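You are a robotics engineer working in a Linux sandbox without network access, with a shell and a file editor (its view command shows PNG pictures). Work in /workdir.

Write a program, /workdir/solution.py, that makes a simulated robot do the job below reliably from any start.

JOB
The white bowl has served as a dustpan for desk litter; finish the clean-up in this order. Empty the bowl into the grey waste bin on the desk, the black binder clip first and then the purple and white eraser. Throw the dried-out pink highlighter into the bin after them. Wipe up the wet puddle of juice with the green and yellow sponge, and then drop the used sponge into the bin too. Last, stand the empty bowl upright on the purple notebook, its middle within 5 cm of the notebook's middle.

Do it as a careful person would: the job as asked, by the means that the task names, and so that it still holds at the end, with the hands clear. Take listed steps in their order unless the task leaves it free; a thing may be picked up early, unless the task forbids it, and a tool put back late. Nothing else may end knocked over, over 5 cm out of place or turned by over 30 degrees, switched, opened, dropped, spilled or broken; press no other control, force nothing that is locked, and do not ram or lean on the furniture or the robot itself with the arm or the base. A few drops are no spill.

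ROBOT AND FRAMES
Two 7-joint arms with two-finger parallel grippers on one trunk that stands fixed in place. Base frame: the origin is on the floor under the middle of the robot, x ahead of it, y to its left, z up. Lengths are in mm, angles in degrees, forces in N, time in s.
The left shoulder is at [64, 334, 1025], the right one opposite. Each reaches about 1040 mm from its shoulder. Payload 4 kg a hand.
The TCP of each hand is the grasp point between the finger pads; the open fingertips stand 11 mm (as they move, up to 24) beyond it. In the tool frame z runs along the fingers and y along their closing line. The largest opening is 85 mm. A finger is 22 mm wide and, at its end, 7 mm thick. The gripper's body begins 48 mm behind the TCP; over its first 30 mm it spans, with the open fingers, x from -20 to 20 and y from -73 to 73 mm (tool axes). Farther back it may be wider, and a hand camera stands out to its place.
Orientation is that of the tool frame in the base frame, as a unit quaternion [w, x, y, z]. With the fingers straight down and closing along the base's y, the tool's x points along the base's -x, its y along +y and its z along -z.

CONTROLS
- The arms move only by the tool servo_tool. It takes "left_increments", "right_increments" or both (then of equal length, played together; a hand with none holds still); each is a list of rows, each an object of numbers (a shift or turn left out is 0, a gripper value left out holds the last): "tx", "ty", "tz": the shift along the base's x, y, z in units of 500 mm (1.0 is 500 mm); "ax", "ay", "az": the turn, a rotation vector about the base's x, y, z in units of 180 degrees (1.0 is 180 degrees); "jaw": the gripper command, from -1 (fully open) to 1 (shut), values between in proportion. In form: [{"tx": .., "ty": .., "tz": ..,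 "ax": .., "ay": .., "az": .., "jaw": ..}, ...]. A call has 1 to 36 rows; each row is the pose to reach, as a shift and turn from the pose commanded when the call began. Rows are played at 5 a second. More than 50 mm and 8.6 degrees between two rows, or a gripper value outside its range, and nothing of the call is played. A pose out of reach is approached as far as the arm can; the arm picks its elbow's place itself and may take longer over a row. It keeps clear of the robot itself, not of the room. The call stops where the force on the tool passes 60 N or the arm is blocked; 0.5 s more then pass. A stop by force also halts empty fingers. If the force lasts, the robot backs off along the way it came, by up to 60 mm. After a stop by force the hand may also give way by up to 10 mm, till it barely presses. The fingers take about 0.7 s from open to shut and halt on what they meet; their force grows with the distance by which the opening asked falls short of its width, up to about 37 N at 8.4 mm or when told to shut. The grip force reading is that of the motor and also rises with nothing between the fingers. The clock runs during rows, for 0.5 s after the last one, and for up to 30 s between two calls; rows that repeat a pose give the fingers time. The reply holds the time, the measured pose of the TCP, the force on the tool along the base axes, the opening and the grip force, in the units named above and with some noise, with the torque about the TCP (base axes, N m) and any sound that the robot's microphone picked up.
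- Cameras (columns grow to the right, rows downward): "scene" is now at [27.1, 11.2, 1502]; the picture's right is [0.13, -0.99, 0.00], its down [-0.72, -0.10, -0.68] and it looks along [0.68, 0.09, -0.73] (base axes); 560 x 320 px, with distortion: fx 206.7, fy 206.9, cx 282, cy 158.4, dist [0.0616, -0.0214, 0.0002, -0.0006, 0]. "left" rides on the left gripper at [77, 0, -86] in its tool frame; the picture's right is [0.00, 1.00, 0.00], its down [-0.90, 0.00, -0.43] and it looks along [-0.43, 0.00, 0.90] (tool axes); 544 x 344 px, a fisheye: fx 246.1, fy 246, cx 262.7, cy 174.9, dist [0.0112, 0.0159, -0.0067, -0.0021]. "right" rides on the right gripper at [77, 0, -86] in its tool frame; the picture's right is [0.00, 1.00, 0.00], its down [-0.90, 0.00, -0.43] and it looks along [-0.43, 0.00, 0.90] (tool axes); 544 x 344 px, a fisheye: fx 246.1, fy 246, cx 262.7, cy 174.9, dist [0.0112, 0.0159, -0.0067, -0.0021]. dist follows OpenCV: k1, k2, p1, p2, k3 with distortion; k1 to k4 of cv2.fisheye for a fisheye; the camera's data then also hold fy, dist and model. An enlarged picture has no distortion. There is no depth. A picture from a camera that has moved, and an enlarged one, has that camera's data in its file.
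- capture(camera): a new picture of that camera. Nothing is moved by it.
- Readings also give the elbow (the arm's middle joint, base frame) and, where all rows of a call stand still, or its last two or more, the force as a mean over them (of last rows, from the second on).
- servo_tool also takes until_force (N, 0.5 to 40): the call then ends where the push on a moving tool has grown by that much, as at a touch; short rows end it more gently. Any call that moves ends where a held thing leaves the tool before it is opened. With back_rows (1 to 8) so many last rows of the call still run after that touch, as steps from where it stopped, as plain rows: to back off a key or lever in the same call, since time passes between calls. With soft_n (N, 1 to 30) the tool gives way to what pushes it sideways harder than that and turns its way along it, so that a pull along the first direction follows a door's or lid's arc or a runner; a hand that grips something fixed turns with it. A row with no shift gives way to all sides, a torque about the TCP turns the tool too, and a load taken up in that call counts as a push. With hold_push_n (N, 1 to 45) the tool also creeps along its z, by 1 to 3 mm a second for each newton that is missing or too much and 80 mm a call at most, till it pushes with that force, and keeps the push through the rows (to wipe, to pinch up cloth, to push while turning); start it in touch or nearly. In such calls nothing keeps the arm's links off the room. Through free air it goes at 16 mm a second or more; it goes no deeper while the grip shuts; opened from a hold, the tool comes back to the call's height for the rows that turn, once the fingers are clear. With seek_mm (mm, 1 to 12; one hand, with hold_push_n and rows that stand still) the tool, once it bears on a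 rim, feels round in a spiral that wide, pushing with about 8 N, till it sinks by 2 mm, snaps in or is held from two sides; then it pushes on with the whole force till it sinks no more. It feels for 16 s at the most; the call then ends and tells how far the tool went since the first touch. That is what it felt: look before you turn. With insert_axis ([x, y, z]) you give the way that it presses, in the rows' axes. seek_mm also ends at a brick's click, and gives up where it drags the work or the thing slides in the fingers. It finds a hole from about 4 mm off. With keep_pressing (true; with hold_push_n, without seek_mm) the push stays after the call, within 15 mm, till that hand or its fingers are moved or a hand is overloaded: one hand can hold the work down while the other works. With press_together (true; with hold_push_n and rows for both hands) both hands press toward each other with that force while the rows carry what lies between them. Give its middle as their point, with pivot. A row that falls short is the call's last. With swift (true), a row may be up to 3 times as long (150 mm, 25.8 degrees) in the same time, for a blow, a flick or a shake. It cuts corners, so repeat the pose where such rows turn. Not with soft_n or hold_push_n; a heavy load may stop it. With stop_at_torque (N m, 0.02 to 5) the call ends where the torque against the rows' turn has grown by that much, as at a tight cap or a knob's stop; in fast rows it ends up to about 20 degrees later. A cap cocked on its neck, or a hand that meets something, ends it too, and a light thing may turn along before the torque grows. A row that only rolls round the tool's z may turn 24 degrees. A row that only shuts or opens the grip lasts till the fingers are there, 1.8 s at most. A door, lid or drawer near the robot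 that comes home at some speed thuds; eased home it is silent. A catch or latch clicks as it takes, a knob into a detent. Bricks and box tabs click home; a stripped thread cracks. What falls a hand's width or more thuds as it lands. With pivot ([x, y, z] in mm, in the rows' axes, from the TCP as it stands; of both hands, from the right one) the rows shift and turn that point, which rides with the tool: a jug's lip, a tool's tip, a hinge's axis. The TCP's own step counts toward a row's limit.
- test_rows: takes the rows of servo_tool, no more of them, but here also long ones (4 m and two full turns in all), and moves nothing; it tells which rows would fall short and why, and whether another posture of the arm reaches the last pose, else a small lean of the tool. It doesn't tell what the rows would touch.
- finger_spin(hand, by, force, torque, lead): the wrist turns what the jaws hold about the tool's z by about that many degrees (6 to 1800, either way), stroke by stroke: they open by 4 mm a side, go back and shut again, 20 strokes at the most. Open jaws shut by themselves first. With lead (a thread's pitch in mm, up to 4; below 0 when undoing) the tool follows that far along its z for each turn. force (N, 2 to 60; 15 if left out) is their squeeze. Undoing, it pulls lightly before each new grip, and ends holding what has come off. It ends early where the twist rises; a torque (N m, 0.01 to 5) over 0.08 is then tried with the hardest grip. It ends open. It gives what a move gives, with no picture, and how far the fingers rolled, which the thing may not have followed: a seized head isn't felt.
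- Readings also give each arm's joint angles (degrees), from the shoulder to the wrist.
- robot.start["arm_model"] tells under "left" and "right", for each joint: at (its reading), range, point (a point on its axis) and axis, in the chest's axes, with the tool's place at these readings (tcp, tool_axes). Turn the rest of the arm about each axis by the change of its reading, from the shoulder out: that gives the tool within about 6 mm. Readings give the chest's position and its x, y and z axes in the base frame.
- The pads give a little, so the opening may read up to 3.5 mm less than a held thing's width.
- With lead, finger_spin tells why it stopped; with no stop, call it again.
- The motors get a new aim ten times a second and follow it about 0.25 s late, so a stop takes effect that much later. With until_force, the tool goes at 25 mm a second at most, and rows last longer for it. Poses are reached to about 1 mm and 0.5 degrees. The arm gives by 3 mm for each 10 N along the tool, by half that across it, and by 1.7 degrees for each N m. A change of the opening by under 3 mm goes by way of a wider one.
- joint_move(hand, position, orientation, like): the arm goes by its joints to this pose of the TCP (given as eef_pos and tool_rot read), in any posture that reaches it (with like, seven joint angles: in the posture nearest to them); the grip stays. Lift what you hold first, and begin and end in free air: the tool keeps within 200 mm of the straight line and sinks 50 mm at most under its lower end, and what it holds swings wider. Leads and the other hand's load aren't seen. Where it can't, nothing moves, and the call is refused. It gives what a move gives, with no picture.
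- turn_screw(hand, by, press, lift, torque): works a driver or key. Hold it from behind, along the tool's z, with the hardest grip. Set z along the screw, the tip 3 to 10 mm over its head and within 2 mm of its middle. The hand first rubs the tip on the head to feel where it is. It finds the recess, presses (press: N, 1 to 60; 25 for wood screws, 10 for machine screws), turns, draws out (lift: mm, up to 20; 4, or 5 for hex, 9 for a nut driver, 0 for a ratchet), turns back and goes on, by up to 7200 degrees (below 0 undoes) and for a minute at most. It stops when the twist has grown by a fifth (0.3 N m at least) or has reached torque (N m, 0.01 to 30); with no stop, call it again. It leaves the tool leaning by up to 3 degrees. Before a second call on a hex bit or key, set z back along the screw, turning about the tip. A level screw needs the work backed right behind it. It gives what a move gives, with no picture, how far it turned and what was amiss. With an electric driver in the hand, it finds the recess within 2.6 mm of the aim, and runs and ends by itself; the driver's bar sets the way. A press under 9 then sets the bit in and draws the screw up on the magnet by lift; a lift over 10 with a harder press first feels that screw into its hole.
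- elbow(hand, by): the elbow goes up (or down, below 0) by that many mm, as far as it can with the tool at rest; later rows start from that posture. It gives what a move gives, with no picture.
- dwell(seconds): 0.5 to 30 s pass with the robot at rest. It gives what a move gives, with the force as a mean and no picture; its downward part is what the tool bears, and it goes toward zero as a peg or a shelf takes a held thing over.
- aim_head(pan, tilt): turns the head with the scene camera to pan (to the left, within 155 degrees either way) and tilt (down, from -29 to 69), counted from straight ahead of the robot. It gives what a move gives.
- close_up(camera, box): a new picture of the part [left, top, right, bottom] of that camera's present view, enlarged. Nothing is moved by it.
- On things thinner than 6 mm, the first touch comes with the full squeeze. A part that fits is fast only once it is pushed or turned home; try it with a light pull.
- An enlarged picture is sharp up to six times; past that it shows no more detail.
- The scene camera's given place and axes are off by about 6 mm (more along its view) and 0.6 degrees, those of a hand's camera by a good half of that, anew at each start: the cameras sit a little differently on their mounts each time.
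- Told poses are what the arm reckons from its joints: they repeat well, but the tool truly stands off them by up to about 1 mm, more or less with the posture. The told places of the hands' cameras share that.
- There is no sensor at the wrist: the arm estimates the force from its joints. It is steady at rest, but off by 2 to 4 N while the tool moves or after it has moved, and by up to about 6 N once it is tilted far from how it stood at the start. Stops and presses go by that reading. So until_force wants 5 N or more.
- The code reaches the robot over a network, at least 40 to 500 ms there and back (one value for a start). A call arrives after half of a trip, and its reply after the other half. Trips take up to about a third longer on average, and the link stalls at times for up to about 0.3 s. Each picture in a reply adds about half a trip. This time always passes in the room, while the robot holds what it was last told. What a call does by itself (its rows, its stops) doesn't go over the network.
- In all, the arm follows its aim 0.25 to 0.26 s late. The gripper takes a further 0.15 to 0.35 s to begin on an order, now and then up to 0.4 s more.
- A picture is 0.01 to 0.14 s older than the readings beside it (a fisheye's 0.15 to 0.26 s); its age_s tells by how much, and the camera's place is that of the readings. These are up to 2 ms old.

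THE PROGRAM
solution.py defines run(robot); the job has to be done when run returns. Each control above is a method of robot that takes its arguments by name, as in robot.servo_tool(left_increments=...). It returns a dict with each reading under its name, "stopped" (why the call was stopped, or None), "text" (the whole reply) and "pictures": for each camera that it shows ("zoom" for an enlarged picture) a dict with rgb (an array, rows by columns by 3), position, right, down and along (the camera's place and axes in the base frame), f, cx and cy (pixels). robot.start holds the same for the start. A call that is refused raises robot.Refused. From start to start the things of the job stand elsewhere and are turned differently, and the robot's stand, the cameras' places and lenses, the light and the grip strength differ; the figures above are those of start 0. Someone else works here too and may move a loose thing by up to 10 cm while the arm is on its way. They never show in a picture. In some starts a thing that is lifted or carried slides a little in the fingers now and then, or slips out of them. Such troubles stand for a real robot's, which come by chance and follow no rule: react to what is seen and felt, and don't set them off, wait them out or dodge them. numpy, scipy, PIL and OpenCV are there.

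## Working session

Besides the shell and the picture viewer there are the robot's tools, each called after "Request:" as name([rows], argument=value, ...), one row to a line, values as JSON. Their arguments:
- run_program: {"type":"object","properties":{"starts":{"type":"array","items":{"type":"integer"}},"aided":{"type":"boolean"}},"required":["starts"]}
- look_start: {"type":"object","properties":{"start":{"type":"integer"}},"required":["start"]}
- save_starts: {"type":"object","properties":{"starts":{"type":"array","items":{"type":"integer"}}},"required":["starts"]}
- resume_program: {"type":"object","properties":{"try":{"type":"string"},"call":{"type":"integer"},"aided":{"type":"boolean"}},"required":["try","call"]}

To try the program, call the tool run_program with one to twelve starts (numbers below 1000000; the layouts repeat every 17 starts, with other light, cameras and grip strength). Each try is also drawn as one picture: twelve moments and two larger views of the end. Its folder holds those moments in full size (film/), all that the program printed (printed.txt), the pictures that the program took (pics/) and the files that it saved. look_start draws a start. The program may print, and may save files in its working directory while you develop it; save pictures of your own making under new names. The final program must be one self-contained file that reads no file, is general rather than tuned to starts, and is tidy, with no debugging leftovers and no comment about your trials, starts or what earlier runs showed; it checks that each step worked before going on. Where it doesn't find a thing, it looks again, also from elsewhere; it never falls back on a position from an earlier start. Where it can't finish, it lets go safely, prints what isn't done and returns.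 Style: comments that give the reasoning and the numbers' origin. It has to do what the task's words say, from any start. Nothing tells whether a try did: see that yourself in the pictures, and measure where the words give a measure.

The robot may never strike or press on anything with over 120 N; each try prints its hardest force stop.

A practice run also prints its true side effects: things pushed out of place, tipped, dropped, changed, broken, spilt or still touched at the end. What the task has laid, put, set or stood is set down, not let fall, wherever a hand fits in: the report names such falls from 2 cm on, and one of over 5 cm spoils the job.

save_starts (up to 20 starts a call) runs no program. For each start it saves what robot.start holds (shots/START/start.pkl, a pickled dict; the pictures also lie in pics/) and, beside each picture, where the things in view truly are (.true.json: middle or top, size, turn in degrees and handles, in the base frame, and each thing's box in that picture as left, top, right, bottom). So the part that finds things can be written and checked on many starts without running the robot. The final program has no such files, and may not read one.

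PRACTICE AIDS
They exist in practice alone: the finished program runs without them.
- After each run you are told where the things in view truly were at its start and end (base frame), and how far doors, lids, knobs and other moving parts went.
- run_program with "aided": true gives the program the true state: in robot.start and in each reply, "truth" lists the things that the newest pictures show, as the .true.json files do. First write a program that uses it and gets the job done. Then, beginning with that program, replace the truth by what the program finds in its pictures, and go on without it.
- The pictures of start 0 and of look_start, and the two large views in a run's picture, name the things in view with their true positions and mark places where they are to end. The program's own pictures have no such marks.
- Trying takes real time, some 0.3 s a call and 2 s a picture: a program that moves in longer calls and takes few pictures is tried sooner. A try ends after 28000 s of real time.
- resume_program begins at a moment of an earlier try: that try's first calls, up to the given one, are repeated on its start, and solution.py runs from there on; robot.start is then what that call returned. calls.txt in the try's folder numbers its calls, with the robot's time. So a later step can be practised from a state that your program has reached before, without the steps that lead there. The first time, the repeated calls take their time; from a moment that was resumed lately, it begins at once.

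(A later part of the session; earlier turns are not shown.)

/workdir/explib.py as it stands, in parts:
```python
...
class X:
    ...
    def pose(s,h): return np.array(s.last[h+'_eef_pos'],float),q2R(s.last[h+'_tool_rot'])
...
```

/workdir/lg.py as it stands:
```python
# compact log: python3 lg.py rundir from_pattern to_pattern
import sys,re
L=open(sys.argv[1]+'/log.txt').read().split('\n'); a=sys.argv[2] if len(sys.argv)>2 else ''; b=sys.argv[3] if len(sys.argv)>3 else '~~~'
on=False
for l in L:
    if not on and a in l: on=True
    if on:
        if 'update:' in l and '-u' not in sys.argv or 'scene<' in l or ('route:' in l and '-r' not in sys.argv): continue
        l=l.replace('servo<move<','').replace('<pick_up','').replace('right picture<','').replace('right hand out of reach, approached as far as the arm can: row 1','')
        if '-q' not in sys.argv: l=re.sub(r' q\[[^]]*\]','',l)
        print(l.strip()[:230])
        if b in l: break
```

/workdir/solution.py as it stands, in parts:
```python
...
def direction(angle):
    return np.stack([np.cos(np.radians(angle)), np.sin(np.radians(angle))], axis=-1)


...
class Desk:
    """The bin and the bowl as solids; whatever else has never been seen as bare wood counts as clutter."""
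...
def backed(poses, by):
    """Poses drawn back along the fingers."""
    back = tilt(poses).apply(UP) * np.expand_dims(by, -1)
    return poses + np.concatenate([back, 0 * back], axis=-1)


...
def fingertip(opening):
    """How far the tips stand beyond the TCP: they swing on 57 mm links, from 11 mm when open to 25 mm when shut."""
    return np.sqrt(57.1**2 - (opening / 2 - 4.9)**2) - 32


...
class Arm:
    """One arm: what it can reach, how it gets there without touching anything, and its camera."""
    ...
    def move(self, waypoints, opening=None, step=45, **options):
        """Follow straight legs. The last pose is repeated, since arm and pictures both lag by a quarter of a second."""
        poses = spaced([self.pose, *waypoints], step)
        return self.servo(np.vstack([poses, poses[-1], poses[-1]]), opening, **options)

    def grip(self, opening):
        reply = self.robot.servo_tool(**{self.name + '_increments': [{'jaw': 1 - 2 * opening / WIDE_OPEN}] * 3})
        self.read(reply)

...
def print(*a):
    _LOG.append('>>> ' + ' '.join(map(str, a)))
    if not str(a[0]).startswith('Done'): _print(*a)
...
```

View /workdir/view/a.png

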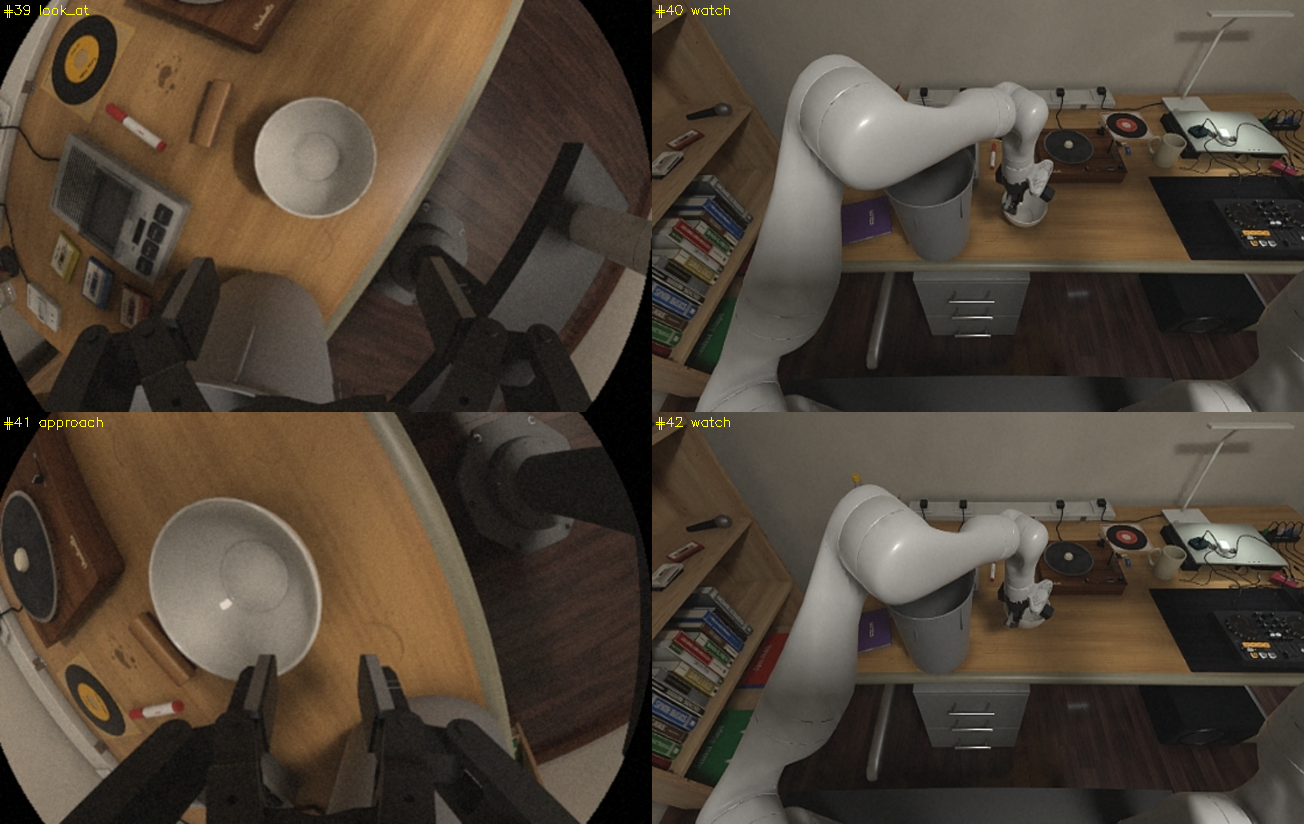

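```bash
cd /workdir && python3 lg.py runs/011_start205 'Done: drop the sponge' -r -u -q; grep -n "Trying" -B12 -A6 runs/011_start205/log.txt | cut -c1-260 | head -60
```

```text
>>> Done: drop the sponge into the bin
route: [300 -620 1150 -140 0.0 0.0] gaps [389 321 122 329]
91 t186 r go n17  pos[300 -620 1150] w84.8 f0 F[-1.5 -1.1 0.4] q[-33 8.4 21 79 -2.9 93 94] e[110 -370 1441]
route: [449 -279 1071 120 -11.0 19.1] gaps [307 239 60 247]
92 t190 l go<look_at<views n18  pos[448 -280 1072] w85.2 f0 F[2.5 0.9 0.3] q[58 44 1.4 40 -1.9 74 3.4] e[223 84 1325]
93 pic#36 left picture<look_at<views<first<search
update: bin [525 54] bowl [495 -359]
locate: bowl [494 -357] a0
best_grasp: [442 -306 819 45 -8.5 8.5] gaps [40 inf 98 83]
route: [428 -291 916 45 -8.5 8.5] gaps [145 77 132 113]
94 t195 l go<approach n13  pos[428 -290 916] w36.0 f0 F[1.1 0.8 -2.5] q[57 57 -10.1 41 12.4 72 70] e[254 37 1256]
update: bin [460 50] bowl [487 -351]
96 pic#38 left picture<approach
update: bin [460 50] bowl [498 -358]
locate: bowl [498 -358] a0
best_grasp: [446 -306 819 45 -8.5 8.5] gaps [40 inf 82 83]
97 t201 l pick_up n13 {'until_force': 8.0} pos[446 -306 818] w36.0 f0 F[0.6 1.4 -0.8] q[57 65 -9.6 42 13.4 63 70] e[271 13.8 1205]
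98 t203 l grip n3  pos[446 -306 819] w11.2 f22 F[0.8 0.3 -0.7] q[57 65 -9.6 42 13.4 63 70] e[271 13.8 1205]
99 t205 l pick_up n5  pos[446 -306 880] w0.0 f17 F[1.5 2.2 -0.8] q[57 62 -10.1 36 13.0 71 71] e[265 21 1224]
>>> Trying again: the bowl is not in the hand
route: [300 -620 1150 -140 0.0 0.0] gaps [389 inf 373 329]
100 t206 r go n3  pos[300 -620 1150] w84.8 f0 F[-0.5 -0.4 -0.1] q[-33 8.4 21 79 -2.9 93 94] e[110 -370 1441] stopped in row 1 (left hand): the held thing left the tool; the commanded pose is now the measured one
>>> Trying again: the right arm was stopped on its way
route: [300 -620 1150 -140 0.0 0.0] gaps [389 inf 373 329]
101 t207 r go n3  pos[300 -620 1150] w84.8 f0 F[0.0 -0.1 0.2] q[-33 8.4 21 79 -2.9 93 94] e[110 -370 1441]
route: [437 -213 1072 75 0.0 22] gaps [118 inf 73 101]
102 t210 l go<look_at<views n8  pos[437 -213 1072] w85.2 f0 F[0.6 1.7 0.8] q[42 38 -16.0 52 -3.8 73 53] e[259 162 1356]
103 pic#39 left picture<look_at<views<first<search
update: bin [460 50] bowl None
locate: bowl [487 -345] a0
best_grasp: [436 -293 819 45 -8.5 8.5] gaps [40 inf 88 83]
route: [421 -279 916 45 -8.5 8.5] gaps [145 77 74 106]
104 t213 l go<approach n8  pos[421 -279 915] w36.4 f0 F[0.6 -0.2 -1.4] q[56 54 -12.1 47 14.6 68 68] e[252 50 1274]
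update: bin [482 58] bowl [487 -345]
106 pic#41 left picture<approach
update: bin [482 58] bowl [488 -346]
locate: bowl [489 -346] a0
best_grasp: [437 -294 819 45 -8.5 8.5] gaps [40 inf 88 83]
107 t220 l pick_up n13 {'until_force': 8.0} pos[437 -294 819] w36.4 f0 F[1.2 0.6 -1.7] q[56 62 -11.6 48 15.7 60 68] e[272 25 1222]
108 t222 l grip n3  pos[437 -295 821] w5.6 f21 F[1.5 0.2 2.4] q[56 61 -11.6 49 15.9 58 68] e[271 27 1227]
109 t224 l pick_up n5  pos[436 -291 876] w4.4 f20 F[0.2 1.3 -4.2] q[56 60 -12.4 42 14.8 69 69] e[267 32 1238]
update: bin [466 30] bowl None
route: [436 -291 1135 45 -15.6 21] [478 482 1135 90 -12.0 0.0] [478 482 882 90 -12.0 0.0] gaps [63 inf 48 100]
111 t229 l go<hold_over_notebook<stand_bowl n20  pos[469 310 1134] w4.0 f19 F[1.8 1.3 -3.2] q[3.0 3.6 4.3 88 -5.2 76 102] e[87 334 1445]
112 t232 l go<hold_over_notebook<stand_bowl n12  pos[478 482 882] w4.0 f19 F[2.0 0.9 -5.3] q[-14.1 23 12.3 113 -17.8 34 129] e[221 376 1411]
update: bin [524 54] bowl None
route: [467 463 882 90 -12.0 0.0] gaps [63 inf 201 100]
114 t234 l go<hold_over_notebook<stand_bowl n3  pos[467 463 882] w4.0 f19 F[0.9 0.9 -4.4] q[-11.9 22 12.3 116 -17.2 32 127] e[211 368 1416]
update: bin [524 54] bowl None
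116 pic#45 left picture<hold_over_notebook<stand_bowl
117 t239 l stand_bowl n20 {'until_force': 5} pos[468 463 843] w3.6 f19 F[0.8 0.5 -1.8] q[-15.2 26 8.3 119 -20 24 130] e[237 384 1403] stopped in row 16 (left hand): the force on the tool changed by as much as was asked; the comman
118 t241 l grip<stand_bowl n3  pos[467 463 843] w36.0 f0 F[1.4 1.4 -1.7] q[-14.2 26 9.3 118 -19.4 26 129] e[240 381 1401]
119 t244 l stand_bowl n7  pos[447 462 941] w36.0 f0 F[1.1 0.9 -1.5] q[-11.3 13.6 13.3 114 -11.4 43 122] e[157 355 1433]
route: [540 510 1061 90 0.0 14.0] gaps [178 inf 203 118]
120 t246 l go<look_at<stand_bowl n6  pos[540 510 1060] w85.2 f0 F[0.6 1.3 0.1] q[-32 34 -6.4 60 -9.4 93 116] e[255 456 1376]
121 pic#46 left picture<look_at<stand_bowl
locate: bowl [536 464] a0
>>> Done: stand the bowl on the notebook
route: [300 -620 1150 -140 0.0 0.0] gaps [389 inf 397 329]
122 t248 r go<clear_hands n3  pos[300 -620 1150] w84.8 f0 F[0.3 0.6 -1.0] q[-33 8.4 21 79 -2.9 93 94] e[110 -370 1441]
route: [380 400 1170 60 0.0 0.0] gaps [306 inf 180 246]
123 t250 l go<clear_hands n8  pos[380 400 1170] w85.2 f0 F[0.4 1.5 -1.6] q[-26 2.5 -14.1 81 0.7 96 132] e[73 342 1445]

186-      best_grasp: [442 -306 819 45 -8.5 8.5] gaps [40 inf 98 83]
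187-      route: [428 -291 916 45 -8.5 8.5] gaps [145 77 132 113]
188- 94 t195 l servo<move<go<approach<pick_up n13  pos[428 -290 916] w36.0 f0 F[1.1 0.8 -2.5] q[57 57 -10.1 41 12.4 72 70] e[254 37 1256] 
189- 95 pic#37 scene scene<watch<approach<pick_up
190-      update: bin [460 50] bowl [487 -351]
191- 96 pic#38 left picture<approach<pick_up
192-      update: bin [460 50] bowl [498 -358]
193-      locate: bowl [498 -358] a0 
194-      best_grasp: [446 -306 819 45 -8.5 8.5] gaps [40 inf 82 83]
195- 97 t201 l servo<move<pick_up n13 {'until_force': 8.0} pos[446 -306 818] w36.0 f0 F[0.6 1.4 -0.8] q[57 65 -9.6 42 13.4 63 70] e[271 13.8 1205] 
196- 98 t203 l grip<pick_up n3  pos[446 -306 819] w11.2 f22 F[0.8 0.3 -0.7] q[57 65 -9.6 42 13.4 63 70] e[271 13.8 1205] 
197- 99 t205 l servo<move<pick_up n5  pos[446 -306 880] w0.0 f17 F[1.5 2.2 -0.8] q[57 62 -10.1 36 13.0 71 71] e[265 21 1224] 
198:>>> Trying again: the bowl is not in the hand
199-      route: [300 -620 1150 -140 0.0 0.0] gaps [389 inf 373 329]
200-100 t206 r servo<move<go<pick_up n3  pos[300 -620 1150] w84.8 f0 F[-0.5 -0.4 -0.1] q[-33 8.4 21 79 -2.9 93 94] e[110 -370 1441] stopped in row 1 (left hand): the held thing left the tool; the commanded pose is now the measured one
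201:>>> Trying again: the right arm was stopped on its way
202-      route: [300 -620 1150 -140 0.0 0.0] gaps [389 inf 373 329]
203-101 t207 r servo<move<go<pick_up n3  pos[300 -620 1150] w84.8 f0 F[0.0 -0.1 0.2] q[-33 8.4 21 79 -2.9 93 94] e[110 -370 1441] 
204-      route: [437 -213 1072 75 0.0 22] gaps [118 inf 73 101]
205-102 t210 l servo<move<go<look_at<views n8  pos[437 -213 1072] w85.2 f0 F[0.6 1.7 0.8] q[42 38 -16.0 52 -3.8 73 53] e[259 162 1356] 
206-103 pic#39 left picture<look_at<views<first<search
207-      update: bin [460 50] bowl None
```

```bash
cd /workdir && for d in runs/010_* runs/011_*; do echo $d; grep -h -A1 "grip<pick_up" $d/log.txt | grep -v '^--' | sed -E 's/^ *([0-9]+) t[0-9]+ (.) ([a-z_<]+).* (w[0-9.]+) (f[0-9]+) .*/\2 \4 \5/' | grep -v pic | tr '\n' '|'; echo; grep -h "^[ 0-9]* t[0-9]* l .*stand_bowl" $d/log.txt | sed -E 's/.* pos\[[0-9 -]* ([0-9]+)\] (w[0-9.]+) (f[0-9]+) F(\[[^]]*\]).*/z\1 \2 \3 \4/' | tr '\n' '|'; echo; done
```

```text
runs/010_start11
r w32.3 f31|      locate: eraser [513 -112] a179 39x28|r w11.7 f32|r w11.7 f32|r w16.7 f32|r w16.7 f32|r w44.9 f7|r w44.4 f6|      route: [559 -323 985 -116 -3.5 -6.1] gaps [110 57 247 50]|l w9.9 f32|l w9.7 f32|
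z1135 w3.5 f28 [1.6 0.6 -1.9]|z881 w3.5 f29 [-1.1 -0.1 -1.2]|z846 w3.5 f29 [0.5 0.9 -0.4]|z846 w36.1 f0 [-0.6 0.6 1.1]|z944 w36.1 f0 [0.8 1.5 0.2]|z1060 w85.1 f0 [-0.8 0.3 0.5]|
runs/010_start4
r w32.5 f44|      locate: eraser [564 -110] a180 39x28|r w22.0 f44|r w22.0 f44|r w0.0 f35|>>> Trying again: the highlighter is not in the hand|r w15.0 f44|r w15.0 f43|r w44.8 f7|r w44.4 f5|      route: [638 -330 985 -92 -0.0 -7.0] gaps [110 44 220 50]|l w11.5 f43|l w11.5 f44|
z1051 w11.5 f44 [0.2 -0.6 -1.5]|z881 w11.5 f43 [-0.9 -0.2 -1.5]|z838 w5.6 f42 [1.8 -1.0 3.0]|z840 w36.0 f0 [-0.7 -1.0 1.1]|z933 w36.0 f0 [0.3 -0.2 0.3]|z1061 w85.0 f0 [-0.2 -0.6 1.4]|
runs/010_start9
r w32.4 f33|      locate: eraser [517 -74] a80 39x30|r w21.9 f32|r w21.9 f33|r w0.0 f26|>>> Trying again: the highlighter is not in the hand|r w16.8 f33|r w16.8 f32|r w44.7 f7|r w44.4 f6|      route: [581 -324 986 -103 -0.0 -7.0] gaps [107 46 199 99]|l w4.5 f30|l w3.6 f30|
z1064 w3.6 f30 [0.3 0.9 -5.4]|z881 w3.6 f29 [0.4 -0.6 -4.5]|z843 w3.6 f30 [0.2 0.6 -2.2]|z842 w36.0 f0 [0.8 0.4 -1.3]|z940 w36.0 f0 [-1.1 0.5 -1.6]|z1061 w85.2 f0 [-0.4 -0.7 0.1]|
runs/011_start205
r w32.8 f22|      locate: eraser [507 -368] a5 39x28|r w22.0 f22|r w22.0 f22|r w15.6 f22|r w15.6 f23|r w44.8 f8|r w44.8 f6|      route: [643 -380 985 -81 -0.0 -7.0] gaps [108 71 235 48]|l w11.2 f22|l w0.0 f17|l w5.6 f21|l w4.4 f20|
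z1134 w4.0 f19 [1.8 1.3 -3.2]|z882 w4.0 f19 [2.0 0.9 -5.3]|z882 w4.0 f19 [0.9 0.9 -4.4]|z843 w3.6 f19 [0.8 0.5 -1.8]|z843 w36.0 f0 [1.4 1.4 -1.7]|z941 w36.0 f0 [1.1 0.9 -1.5]|z1060 w85.2 f0 [0.6 1.3 0.1]|
runs/011_start207
r w32.4 f26|      locate: eraser [430 -151] a180 40x26|r w22.1 f27|r w22.1 f27|r w15.6 f27|r w15.6 f26|r w46.0 f8|r w45.1 f6|      route: [536 -332 985 -94 -0.0 -7.0] gaps [110 86 273 72]|l w11.2 f27|l w11.2 f27|
z1135 w11.2 f27 [-0.9 -0.1 -3.2]|z882 w4.8 f25 [-1.2 0.6 -2.6]|z847 w4.3 f25 [-1.0 0.1 -0.8]|z847 w4.3 f25 [-0.6 1.5 -0.5]|z846 w4.3 f25 [-1.6 -0.1 0.3]|z845 w36.0 f0 [-0.5 0.8 -0.5]|z943 w36.0 f0 [-0.9 -0.2 -0.5]|z1061 w84.8 f0 [0.9 -0.4 0.5]|
runs/011_start210
r w32.3 f43|      locate: eraser [584 -143] a25 40x28|r w22.7 f43|r w22.7 f43|r w15.7 f42|r w15.7 f43|r w44.8 f7|r w44.5 f6|      route: [579 -288 985 -198 -6.1 3.5] gaps [105 102 212 88]|l w11.2 f43|l w10.9 f43|

runs/011_start217
r w32.5 f40|      locate: eraser [564 -160] a180 39x28|r w22.1 f40|r w22.1 f40|r w16.9 f40|r w16.9 f40|r w45.2 f7|r w44.5 f6|      route: [614 -372 986 -106 -3.5 -6.1] gaps [107 107 319 47]|l w11.7 f40|l w11.7 f40|
z1135 w11.7 f40 [1.5 -1.8 -3.9]|z882 w11.7 f40 [0.7 0.3 -3.4]|z832 w11.2 f40 [0.2 -1.7 -0.2]|z832 w35.9 f0 [0.0 -1.1 0.7]|z930 w35.9 f0 [1.1 -0.7 -1.2]|z1061 w85.3 f0 [0.2 -0.2 0.3]|
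runs/011_start219
r w32.5 f29|      locate: eraser [520 -113] a180 39x28|r w22.0 f29|r w22.0 f29|r w16.8 f29|r w16.8 f29|r w44.5 f7|r w44.8 f5|      route: [523 -308 985 -190 -7.0 0.0] gaps [106 110 221 46]|l w6.0 f28|l w4.5 f27|
z1135 w4.5 f27 [-0.1 -0.3 -4.9]|z882 w4.5 f27 [-0.3 -0.9 -4.2]|z842 w4.5 f27 [-1.9 -0.3 -2.1]|z842 w36.0 f0 [-0.6 -0.9 0.2]|z940 w36.0 f0 [1.2 -0.6 -0.2]|z1060 w84.8 f0 [0.3 -0.2 -1.0]|
runs/011_start220
r w32.4 f29|      locate: eraser [567 -151] a5 40x27|r w21.8 f29|r w21.8 f29|r w15.6 f29|r w15.6 f29|r w44.9 f8|r w44.5 f5|      route: [583 -349 985 -147 -6.1 -3.5] gaps [106 115 306 46]|l w9.8 f29|l w9.4 f29|
z1093 w9.4 f29 [-0.9 1.5 -1.9]|z881 w9.4 f29 [-1.1 1.8 -2.3]|z841 w3.5 f25 [-0.4 1.5 3.7]|z839 w35.9 f0 [-1.2 0.8 0.9]|z937 w35.9 f0 [0.1 0.2 1.3]|z1062 w85.0 f0 [-0.7 -0.9 1.0]|
```

```bash
cd /workdir && cat > exp_bowl.py <<'EOF'

def run(robot):
    desk = Desk(); desk.bin = np.array([524., 52]); arm = Arm(robot, 'left', desk)
    def truth():
        r = robot.capture(camera='left')
        t = [t for t in r['truth'] if 'bowl' in t['name']]
        return t[0] if t else None
    t = truth(); print(t)
    for depth, lean in TESTS:
        t = truth(); c = np.array(t['middle'][:2]); z0 = t['middle'][2]
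        out = direction(135.0)
        r_in = np.interp(68 - depth, [8, 12, 21, 32, 43, 55, 68], [32, 39, 50, 59.5, 66, 71, 73])
        r_tip = np.interp(68 - depth / 2, [8, 12, 21, 32, 43, 55, 68], [32, 39, 50, 59.5, 66, 71, 73]) - depth / 2 * np.tan(np.radians(lean)) - 1
        g = backed(np.r_[c + r_tip * out, 818 - depth, 45, lean * out], fingertip(8))
        arm.move([backed(g, 60)], 30)
        arm.move([g], step=10)
        arm.grip(0); w0 = arm.opening
        r = robot.dwell(seconds=0.5); F0 = r['left_contact_force']; t1 = truth()
        arm.move([g + (0, 0, 40, 0, 0, 0)], step=20); w1 = arm.opening; t2 = truth()
        r = robot.dwell(seconds=0.5); T = r['left_torque']; F1 = r['left_contact_force']
        arm.move([g + (0, -45, 40, 0, 0, 0), g + (0, 0, 40, 0, 0, 0), g + (0, 0, 85, 0, 0, 0), g + (0, 0, 40, 0, 0, 0)], step=48); w2 = arm.opening; t3 = truth()
        arm.move([g - (0, 0, 6, 0, 0, 0)], step=5, until_force=5); zt = arm.pose[2] - g[2]
        print('depth', depth, 'lean', lean, 'w', w0, w1, w2, 'F', F0, F1, 'T', T, 'moved', np.array(t1['middle']) - t['middle'], 'droop', np.array(t2['middle']) - t['middle'] - (0, 0, 40), np.array(t3['middle']) - t['middle'] - (0, 0, 40), 'touch %.0f' % zt)
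        arm.grip(30); arm.move([backed(arm.pose, 70)], step=25)
EOF
(cat src/00* src/10* src/20* src/30* src/40*; echo "TESTS=[(14,12),(24,12),(24,20),(24,28),(32,20),(32,28),(40,28),(40,35)]"; cat exp_bowl.py) > solution.py; sed -n 92,99p runs/011_start205/calls.txt | cut -c1-150
```

```text
92 190.4 s servo_tool
93 190.7 s capture
94 194.6 s servo_tool
95 195.0 s capture
96 195.6 s capture
97 201.1 s servo_tool
98 203.0 s servo_tool
99 205.0 s servo_tool
```

Request:
resume_program(try="011_start205", call=96, aided=true)

```text
start 205: the program crashed; ended at 197 s after 2 calls; force stops 0; side effects: none; picture: runs/012_start205/film.png
truly, at the start (base frame, mm): binder clip middle [500.0, -358.0, 766.0], turned -174.0 degrees; waste bin middle [524.0, 52.0, 885.0], turned 91.0 degrees; eraser middle [496.0, -371.0, 770.0], turned -175.0 degrees; highlighter middle [690.0, -130.0, 758.0], turned -90.0 degrees; sponge middle [686.0, -500.0, 766.0]; cereal bowl middle [495.0, -359.0, 784.0], turned 96.0 degrees; notebook middle [542.0, 472.0, 756.0], turned -31.0 degrees
truly, at the end (base frame, mm): waste bin middle [524.0, 52.0, 885.0], turned 91.0 degrees; cereal bowl middle [495.0, -359.0, 784.0], turned 96.0 degrees; notebook middle [542.0, 472.0, 756.0], turned -31.0 degrees; speed switch middle [762.0, -395.0, 806.0], slid to 0.0 (shut 0.0, open 30.0); velvet record brush middle [760.0, -130.0, 763.0], turned -80.0 degrees; record player start key middle [770.0, -485.0, 802.0], slid to -0.0 (shut 0.0, open 2.0); record player volume knob middle [770.0, -522.0, 808.0], turned to -140.0 degrees (shut -140.0, open 140.0)
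truly, parts that move: record player start key slides from 0 (shut) to 2 (open) mm: -0 at the start, -0 to -0 on the way, -0 at the end; record player volume knob turns from -140 (shut) to 140 (open) degrees: -140 at the start, -140 to -140 on the way, -140 at the end; platter turns from 0 (shut) to 360 (open) degrees: -0 at the start, -0 to -0 on the way, -0 at the end; tonearm turns from 14 (shut) to -2 (open) degrees: 13.9 at the start, 13.9 to 13.9 on the way, 13.9 at the end; tape recorder lid turns from 0 (shut) to 100 (open) degrees: -0 at the start, -0 to -0 on the way, -0 at the end; left tempo fader slides from 0 (shut) to 36 (open) mm: 18 at the start, 18 to 18 on the way, 18 at the end; top desk drawers desk drawer slides from 0 (shut) to 385 (open) mm: 0 at the start, 0 to 0 on the way, 0 at the end; tonearm swivel turns from 0 (shut) to 48 (open) degrees: 0 at the start, 0 to 0 on the way, 0 at the end
{'name': 'cereal bowl', 'centre': [495.0, -359.0, 784.0], 'size': [150.0, 148.0, 68.0], 'yaw': 96.0, 'tilt': 0, 'foot_top_z': [750.0, 818.0]}
Traceback (most recent call last):
  File "solution.py", line 723, in run
    t = truth(); c = np.array(t['middle'][:2]); z0 = t['middle'][2]
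                              ~^^^^^^^^^^
KeyError: 'middle'
```

```bash
cd /workdir && sed -i "s/\['middle'\]/['centre']/g; s/'touch %.0f' % zt/'tilt', t1['tilt'], t2['tilt'], t3['tilt'], 'touch %.0f' % zt/" exp_bowl.py && (cat src/00* src/10* src/20* src/30* src/40*; echo "TESTS=[(14,12),(24,12),(24,20),(24,28),(32,20),(32,28),(40,28),(40,35)]"; cat exp_bowl.py) > solution.py
```

```text
(no output)
```

Request:
resume_program(try="011_start205", call=96, aided=true)

```text
start 205: the program ran to its end; ended at 386 s after 113 calls; force stops 0; side effects: none; picture: runs/013_start205/film.png
truly, at the start (base frame, mm): binder clip middle [500.0, -358.0, 766.0], turned -174.0 degrees; waste bin middle [524.0, 52.0, 885.0], turned 91.0 degrees; eraser middle [496.0, -371.0, 770.0], turned -175.0 degrees; highlighter middle [690.0, -130.0, 758.0], turned -90.0 degrees; sponge middle [686.0, -500.0, 766.0]; cereal bowl middle [495.0, -359.0, 784.0], turned 96.0 degrees; notebook middle [542.0, 472.0, 756.0], turned -31.0 degrees
truly, at the end (base frame, mm): waste bin middle [524.0, 52.0, 885.0], turned 91.0 degrees; cereal bowl middle [498.0, -376.0, 784.0], turned 85.0 degrees; notebook middle [542.0, 472.0, 756.0], turned -31.0 degrees; velvet record brush middle [760.0, -130.0, 763.0], turned -80.0 degrees; record player start key middle [770.0, -485.0, 802.0], slid to -0.0 (shut 0.0, open 2.0); record player volume knob middle [770.0, -522.0, 808.0], turned to -140.0 degrees (shut -140.0, open 140.0)
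truly, parts that move: speed switch slides from 0 (shut) to 30 (open) mm: 0 at the start, 0 to 0 on the way, 0 at the end; record player start key slides from 0 (shut) to 2 (open) mm: -0 at the start, -0 to -0 on the way, -0 at the end; record player volume knob turns from -140 (shut) to 140 (open) degrees: -140 at the start, -140 to -140 on the way, -140 at the end; platter turns from 0 (shut) to 360 (open) degrees: -0 at the start, -0 to -0 on the way, -0 at the end
{'name': 'cereal bowl', 'centre': [495.0, -359.0, 784.0], 'size': [150.0, 148.0, 68.0], 'yaw': 96.0, 'tilt': 0, 'foot_top_z': [750.0, 818.0]}
depth 14 lean 12 w 6.0 5.2 5.2 F [1.5, 2.3, 0.8] [0.8, 1.0, -3.3] T [-0.02, 0.21, -0.05] moved [0. 0. 0.] droop [ -4.   3. -11.] [ -4.   3. -11.] tilt 0 8 8 touch 11
depth 24 lean 12 w 11.6 11.6 11.6 F [2.1, 2.1, -1.2] [1.4, 1.3, -4.1] T [-0.04, 0.32, -0.22] moved [ 1. -1.  0.] droop [-2.  1. -9.] [ -1.   0. -10.] tilt 0 7 6 touch 9
depth 24 lean 20 w 12.4 12.4 12.0 F [1.8, 1.3, -0.9] [1.2, 0.5, -5.7] T [0.09, 0.2, -0.19] moved [ 1. -1.  1.] droop [ 1. -2.  5.] [ 2. -1.  1.] tilt 1 2 2 touch -2
depth 24 lean 28 w 11.6 11.6 11.6 F [1.5, 0.9, -0.7] [0.9, 1.2, -3.8] T [-0.05, 0.21, -0.3] moved [ 1. -5. 13.] droop [ 1. -4. 13.] [ 1. -4. 13.] tilt 9 9 9 touch -6
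depth 32 lean 20 w 10.8 10.8 10.8 F [2.0, 0.9, -0.4] [2.4, 0.0, -4.7] T [0.12, 0.46, -0.27] moved [ 0. -3.  0.] droop [ 0. -4.  2.] [ 1. -2.  1.] tilt 0 1 1 touch -1
depth 32 lean 28 w 10.4 10.4 10.4 F [2.1, 1.4, 0.4] [1.4, 0.0, -4.2] T [0.14, 0.37, -0.27] moved [ 2. -4. 12.] droop [ 2. -4. 13.] [ 4. -4. 10.] tilt 9 10 10 touch -4
depth 40 lean 28 w 12.4 12.4 12.0 F [2.1, 2.7, -0.6] [2.8, 1.0, -3.1] T [0.11, 0.46, -0.4] moved [ 1. -2.  4.] droop [ 1. -2.  3.] [ 1. -2.  4.] tilt 2 3 3 touch -3
depth 40 lean 35 w 14.4 14.4 14.4 F [0.1, 0.9, -0.7] [-0.1, 0.5, -3.9] T [0.04, 0.06, -0.28] moved [ 1. -1.  5.] droop [ 1. -2.  7.] [ 1. -2.  6.] tilt 4 5 4 touch -6
```

```bash
cd /workdir && for d in runs/010_* runs/011_*; do echo $d; grep -h "locate:" $d/log.txt | grep -v None | sed -E 's/ *locate: //; s/binder //; s/ a-?[0-9]+.*//' | tr '\n' '|'; echo; done; python3 lg.py runs/010_start4 'Done: put the eraser' 'Done: throw' | cut -c1-150
```

```text
runs/010_start11
clip [520 -137]|highlighter [574 -16.3]|sponge [464 -306]|clip [520 -140]|eraser [513 -112]|eraser [542 -128]|eraser [540 -136]|highlighter [574 -13.3]|sponge [462 -306]|bowl [529 -123]|bowl [529 -123]|bowl [634 507]|
runs/010_start4
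clip [571 -136]|highlighter [649 -19.5]|sponge [536 -267]|clip [571 -137]|eraser [564 -110]|eraser [588 -119]|eraser [588 -118]|highlighter [643 -18.2]|highlighter [703 25]|highlighter [700 25]|sponge [535 -275]|bowl [578 -119]|bowl [578 -120]|bowl [525 401]|
runs/010_start9
clip [547 -72]|highlighter [640 -84]|sponge [447 -201]|clip [544 -75]|eraser [517 -74]|eraser [520 -69]|eraser [521 -71]|highlighter [641 -85]|highlighter [596 -115]|highlighter [598 -115]|sponge [443 -218]|sponge [444 -218]|bowl [524 -72]|bowl [525 -72]|bowl [463 445]|
runs/011_start205
clip [497 -343]|highlighter [687 -137]|sponge [683 -499]|clip [498 -342]|eraser [507 -368]|eraser [505 -362]|eraser [506 -362]|highlighter [690 -136]|sponge [687 -499]|bowl [494 -357]|bowl [498 -358]|bowl [487 -345]|bowl [489 -346]|bowl [536 464]|
runs/011_start207
clip [424 -126]|highlighter [590 -87]|sponge [436 -389]|clip [424 -124]|eraser [430 -151]|eraser [429 -140]|eraser [430 -139]|highlighter [590 -88]|sponge [435 -388]|bowl [414 -144]|bowl [413 -143]|bowl [457 446]|
runs/011_start210
clip [601 -162]|highlighter [455 -190]|sponge [485 -528]|clip [602 -165]|eraser [584 -143]|eraser [611 -150]|eraser [611 -149]|highlighter [453 -192]|sponge [484 -527]|bowl [600 -148]|bowl [599 -147]|
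runs/011_start217
clip [570 -184]|highlighter [527 -62]|sponge [519 -507]|clip [570 -187]|eraser [564 -160]|eraser [584 -163]|eraser [585 -162]|highlighter [526 -62]|sponge [519 -510]|bowl [579 -165]|bowl [583 -172]|bowl [604 479]|
runs/011_start219
clip [526 -140]|highlighter [639 -137]|sponge [542 -540]|clip [526 -140]|eraser [520 -113]|eraser [544 -125]|eraser [544 -127]|highlighter [640 -136]|sponge [542 -542]|bowl [530 -128]|bowl [528 -127]|bowl [544 444]|
runs/011_start220
clip [557 -126]|highlighter [644 -29]|sponge [554 -556]|clip [558 -124]|eraser [567 -151]|eraser [565 -142]|eraser [565 -141]|highlighter [640 -28]|sponge [555 -553]|bowl [555 -141]|bowl [557 -141]|bowl [522 421]|
>>> Done: put the eraser into the bin
best_grasp: [662 -21 779 -174 3.5 -6.1] gaps [2.4 10.8 28 42]
48 t89 r go<approach n16  pos[668 -32 878] w31.5 f0 F[-0.5 -1.0 -0.1] e[393 -170 1227]
50 pic#20 approach
locate: highlighter [643 -18.2] a6 118x19
best_grasp: [667 -18.2 779 -174 -0.0 -7.0] gaps [2.6 14.6 27 42]
51 t94 r pick_up n12 {'until_force': 8.0} pos[667 -18.7 780] w31.5 f0 F[0.0 -0.6 1.9] e[396 -154 1208]
52 t96 r grip n3  pos[667 -18.7 780] w0.0 f35 F[-0.4 -0.4 1.5] e[396 -155 1208]
>>> Trying again: the highlighter is not in the hand
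53 t98 r servo<move n7  pos[668 -30 880] w31.8 f0 F[-1.2 0.8 -0.5] e[379 -172 1249]
54 t101 r go<look_at<views n13  pos[621 -26 1078] w85.0 f0 F[0.6 -0.6 1.2] e[264 -170 1356]
55 pic#21 look_at<views<first<search
locate: highlighter [703 25] a3 116x21
best_grasp: [703 19.7 782 -177 -0.0 -14.0] gaps [2.8 40 28 16.5]
56 t105 r go<approach n13  pos[703 -3.9 878] w31.8 f0 F[-0.5 -0.6 1.2] e[409 -183 1209]
58 pic#23 approach
locate: highlighter [700 25] a1 118x20
best_grasp: [700 18.8 782 -179 -0.0 -14.0] gaps [2.9 38 27 20]
59 t111 r pick_up n13 {'until_force': 8.0} pos[700 18.6 782] w31.8 f0 F[-0.3 -0.7 -0.8] e[418 -163 1169]
60 t113 r grip n3  pos[700 18.5 782] w15.0 f44 F[-0.8 -0.3 -0.3] e[418 -163 1169]
61 t114 r pick_up n6  pos[699 -5.9 879] w15.0 f43 F[0.1 0.3 0.6] e[405 -184 1216]
63 t118 r go<look_at<look_into_bin<throw_away n15  pos[494 127 1160] w14.3 f44 F[0.4 -0.7 -0.2] e[221 -123 1354]
64 pic#25 look_at<look_into_bin<throw_away
65 t121 r go<throw_away n8  pos[574 146 1080] w14.3 f44 F[-1.1 0.4 -0.2] e[259 -132 1338]
66 t123 r grip<throw_away n3  pos[574 146 1080] w85.0 f0 F[-0.9 0.2 -0.1] e[259 -132 1338] heard: thud
67 t126 r go<look_at<look_into_bin<throw_away n11  pos[513 115 1151] w85.0 f0 F[1.9 -0.5 -0.4] e[192 -162 1387]
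68 pic#26 look_at<look_into_bin<throw_away
in_bin: highlighter True
>>> Done: throw the highlighter into the bin
```

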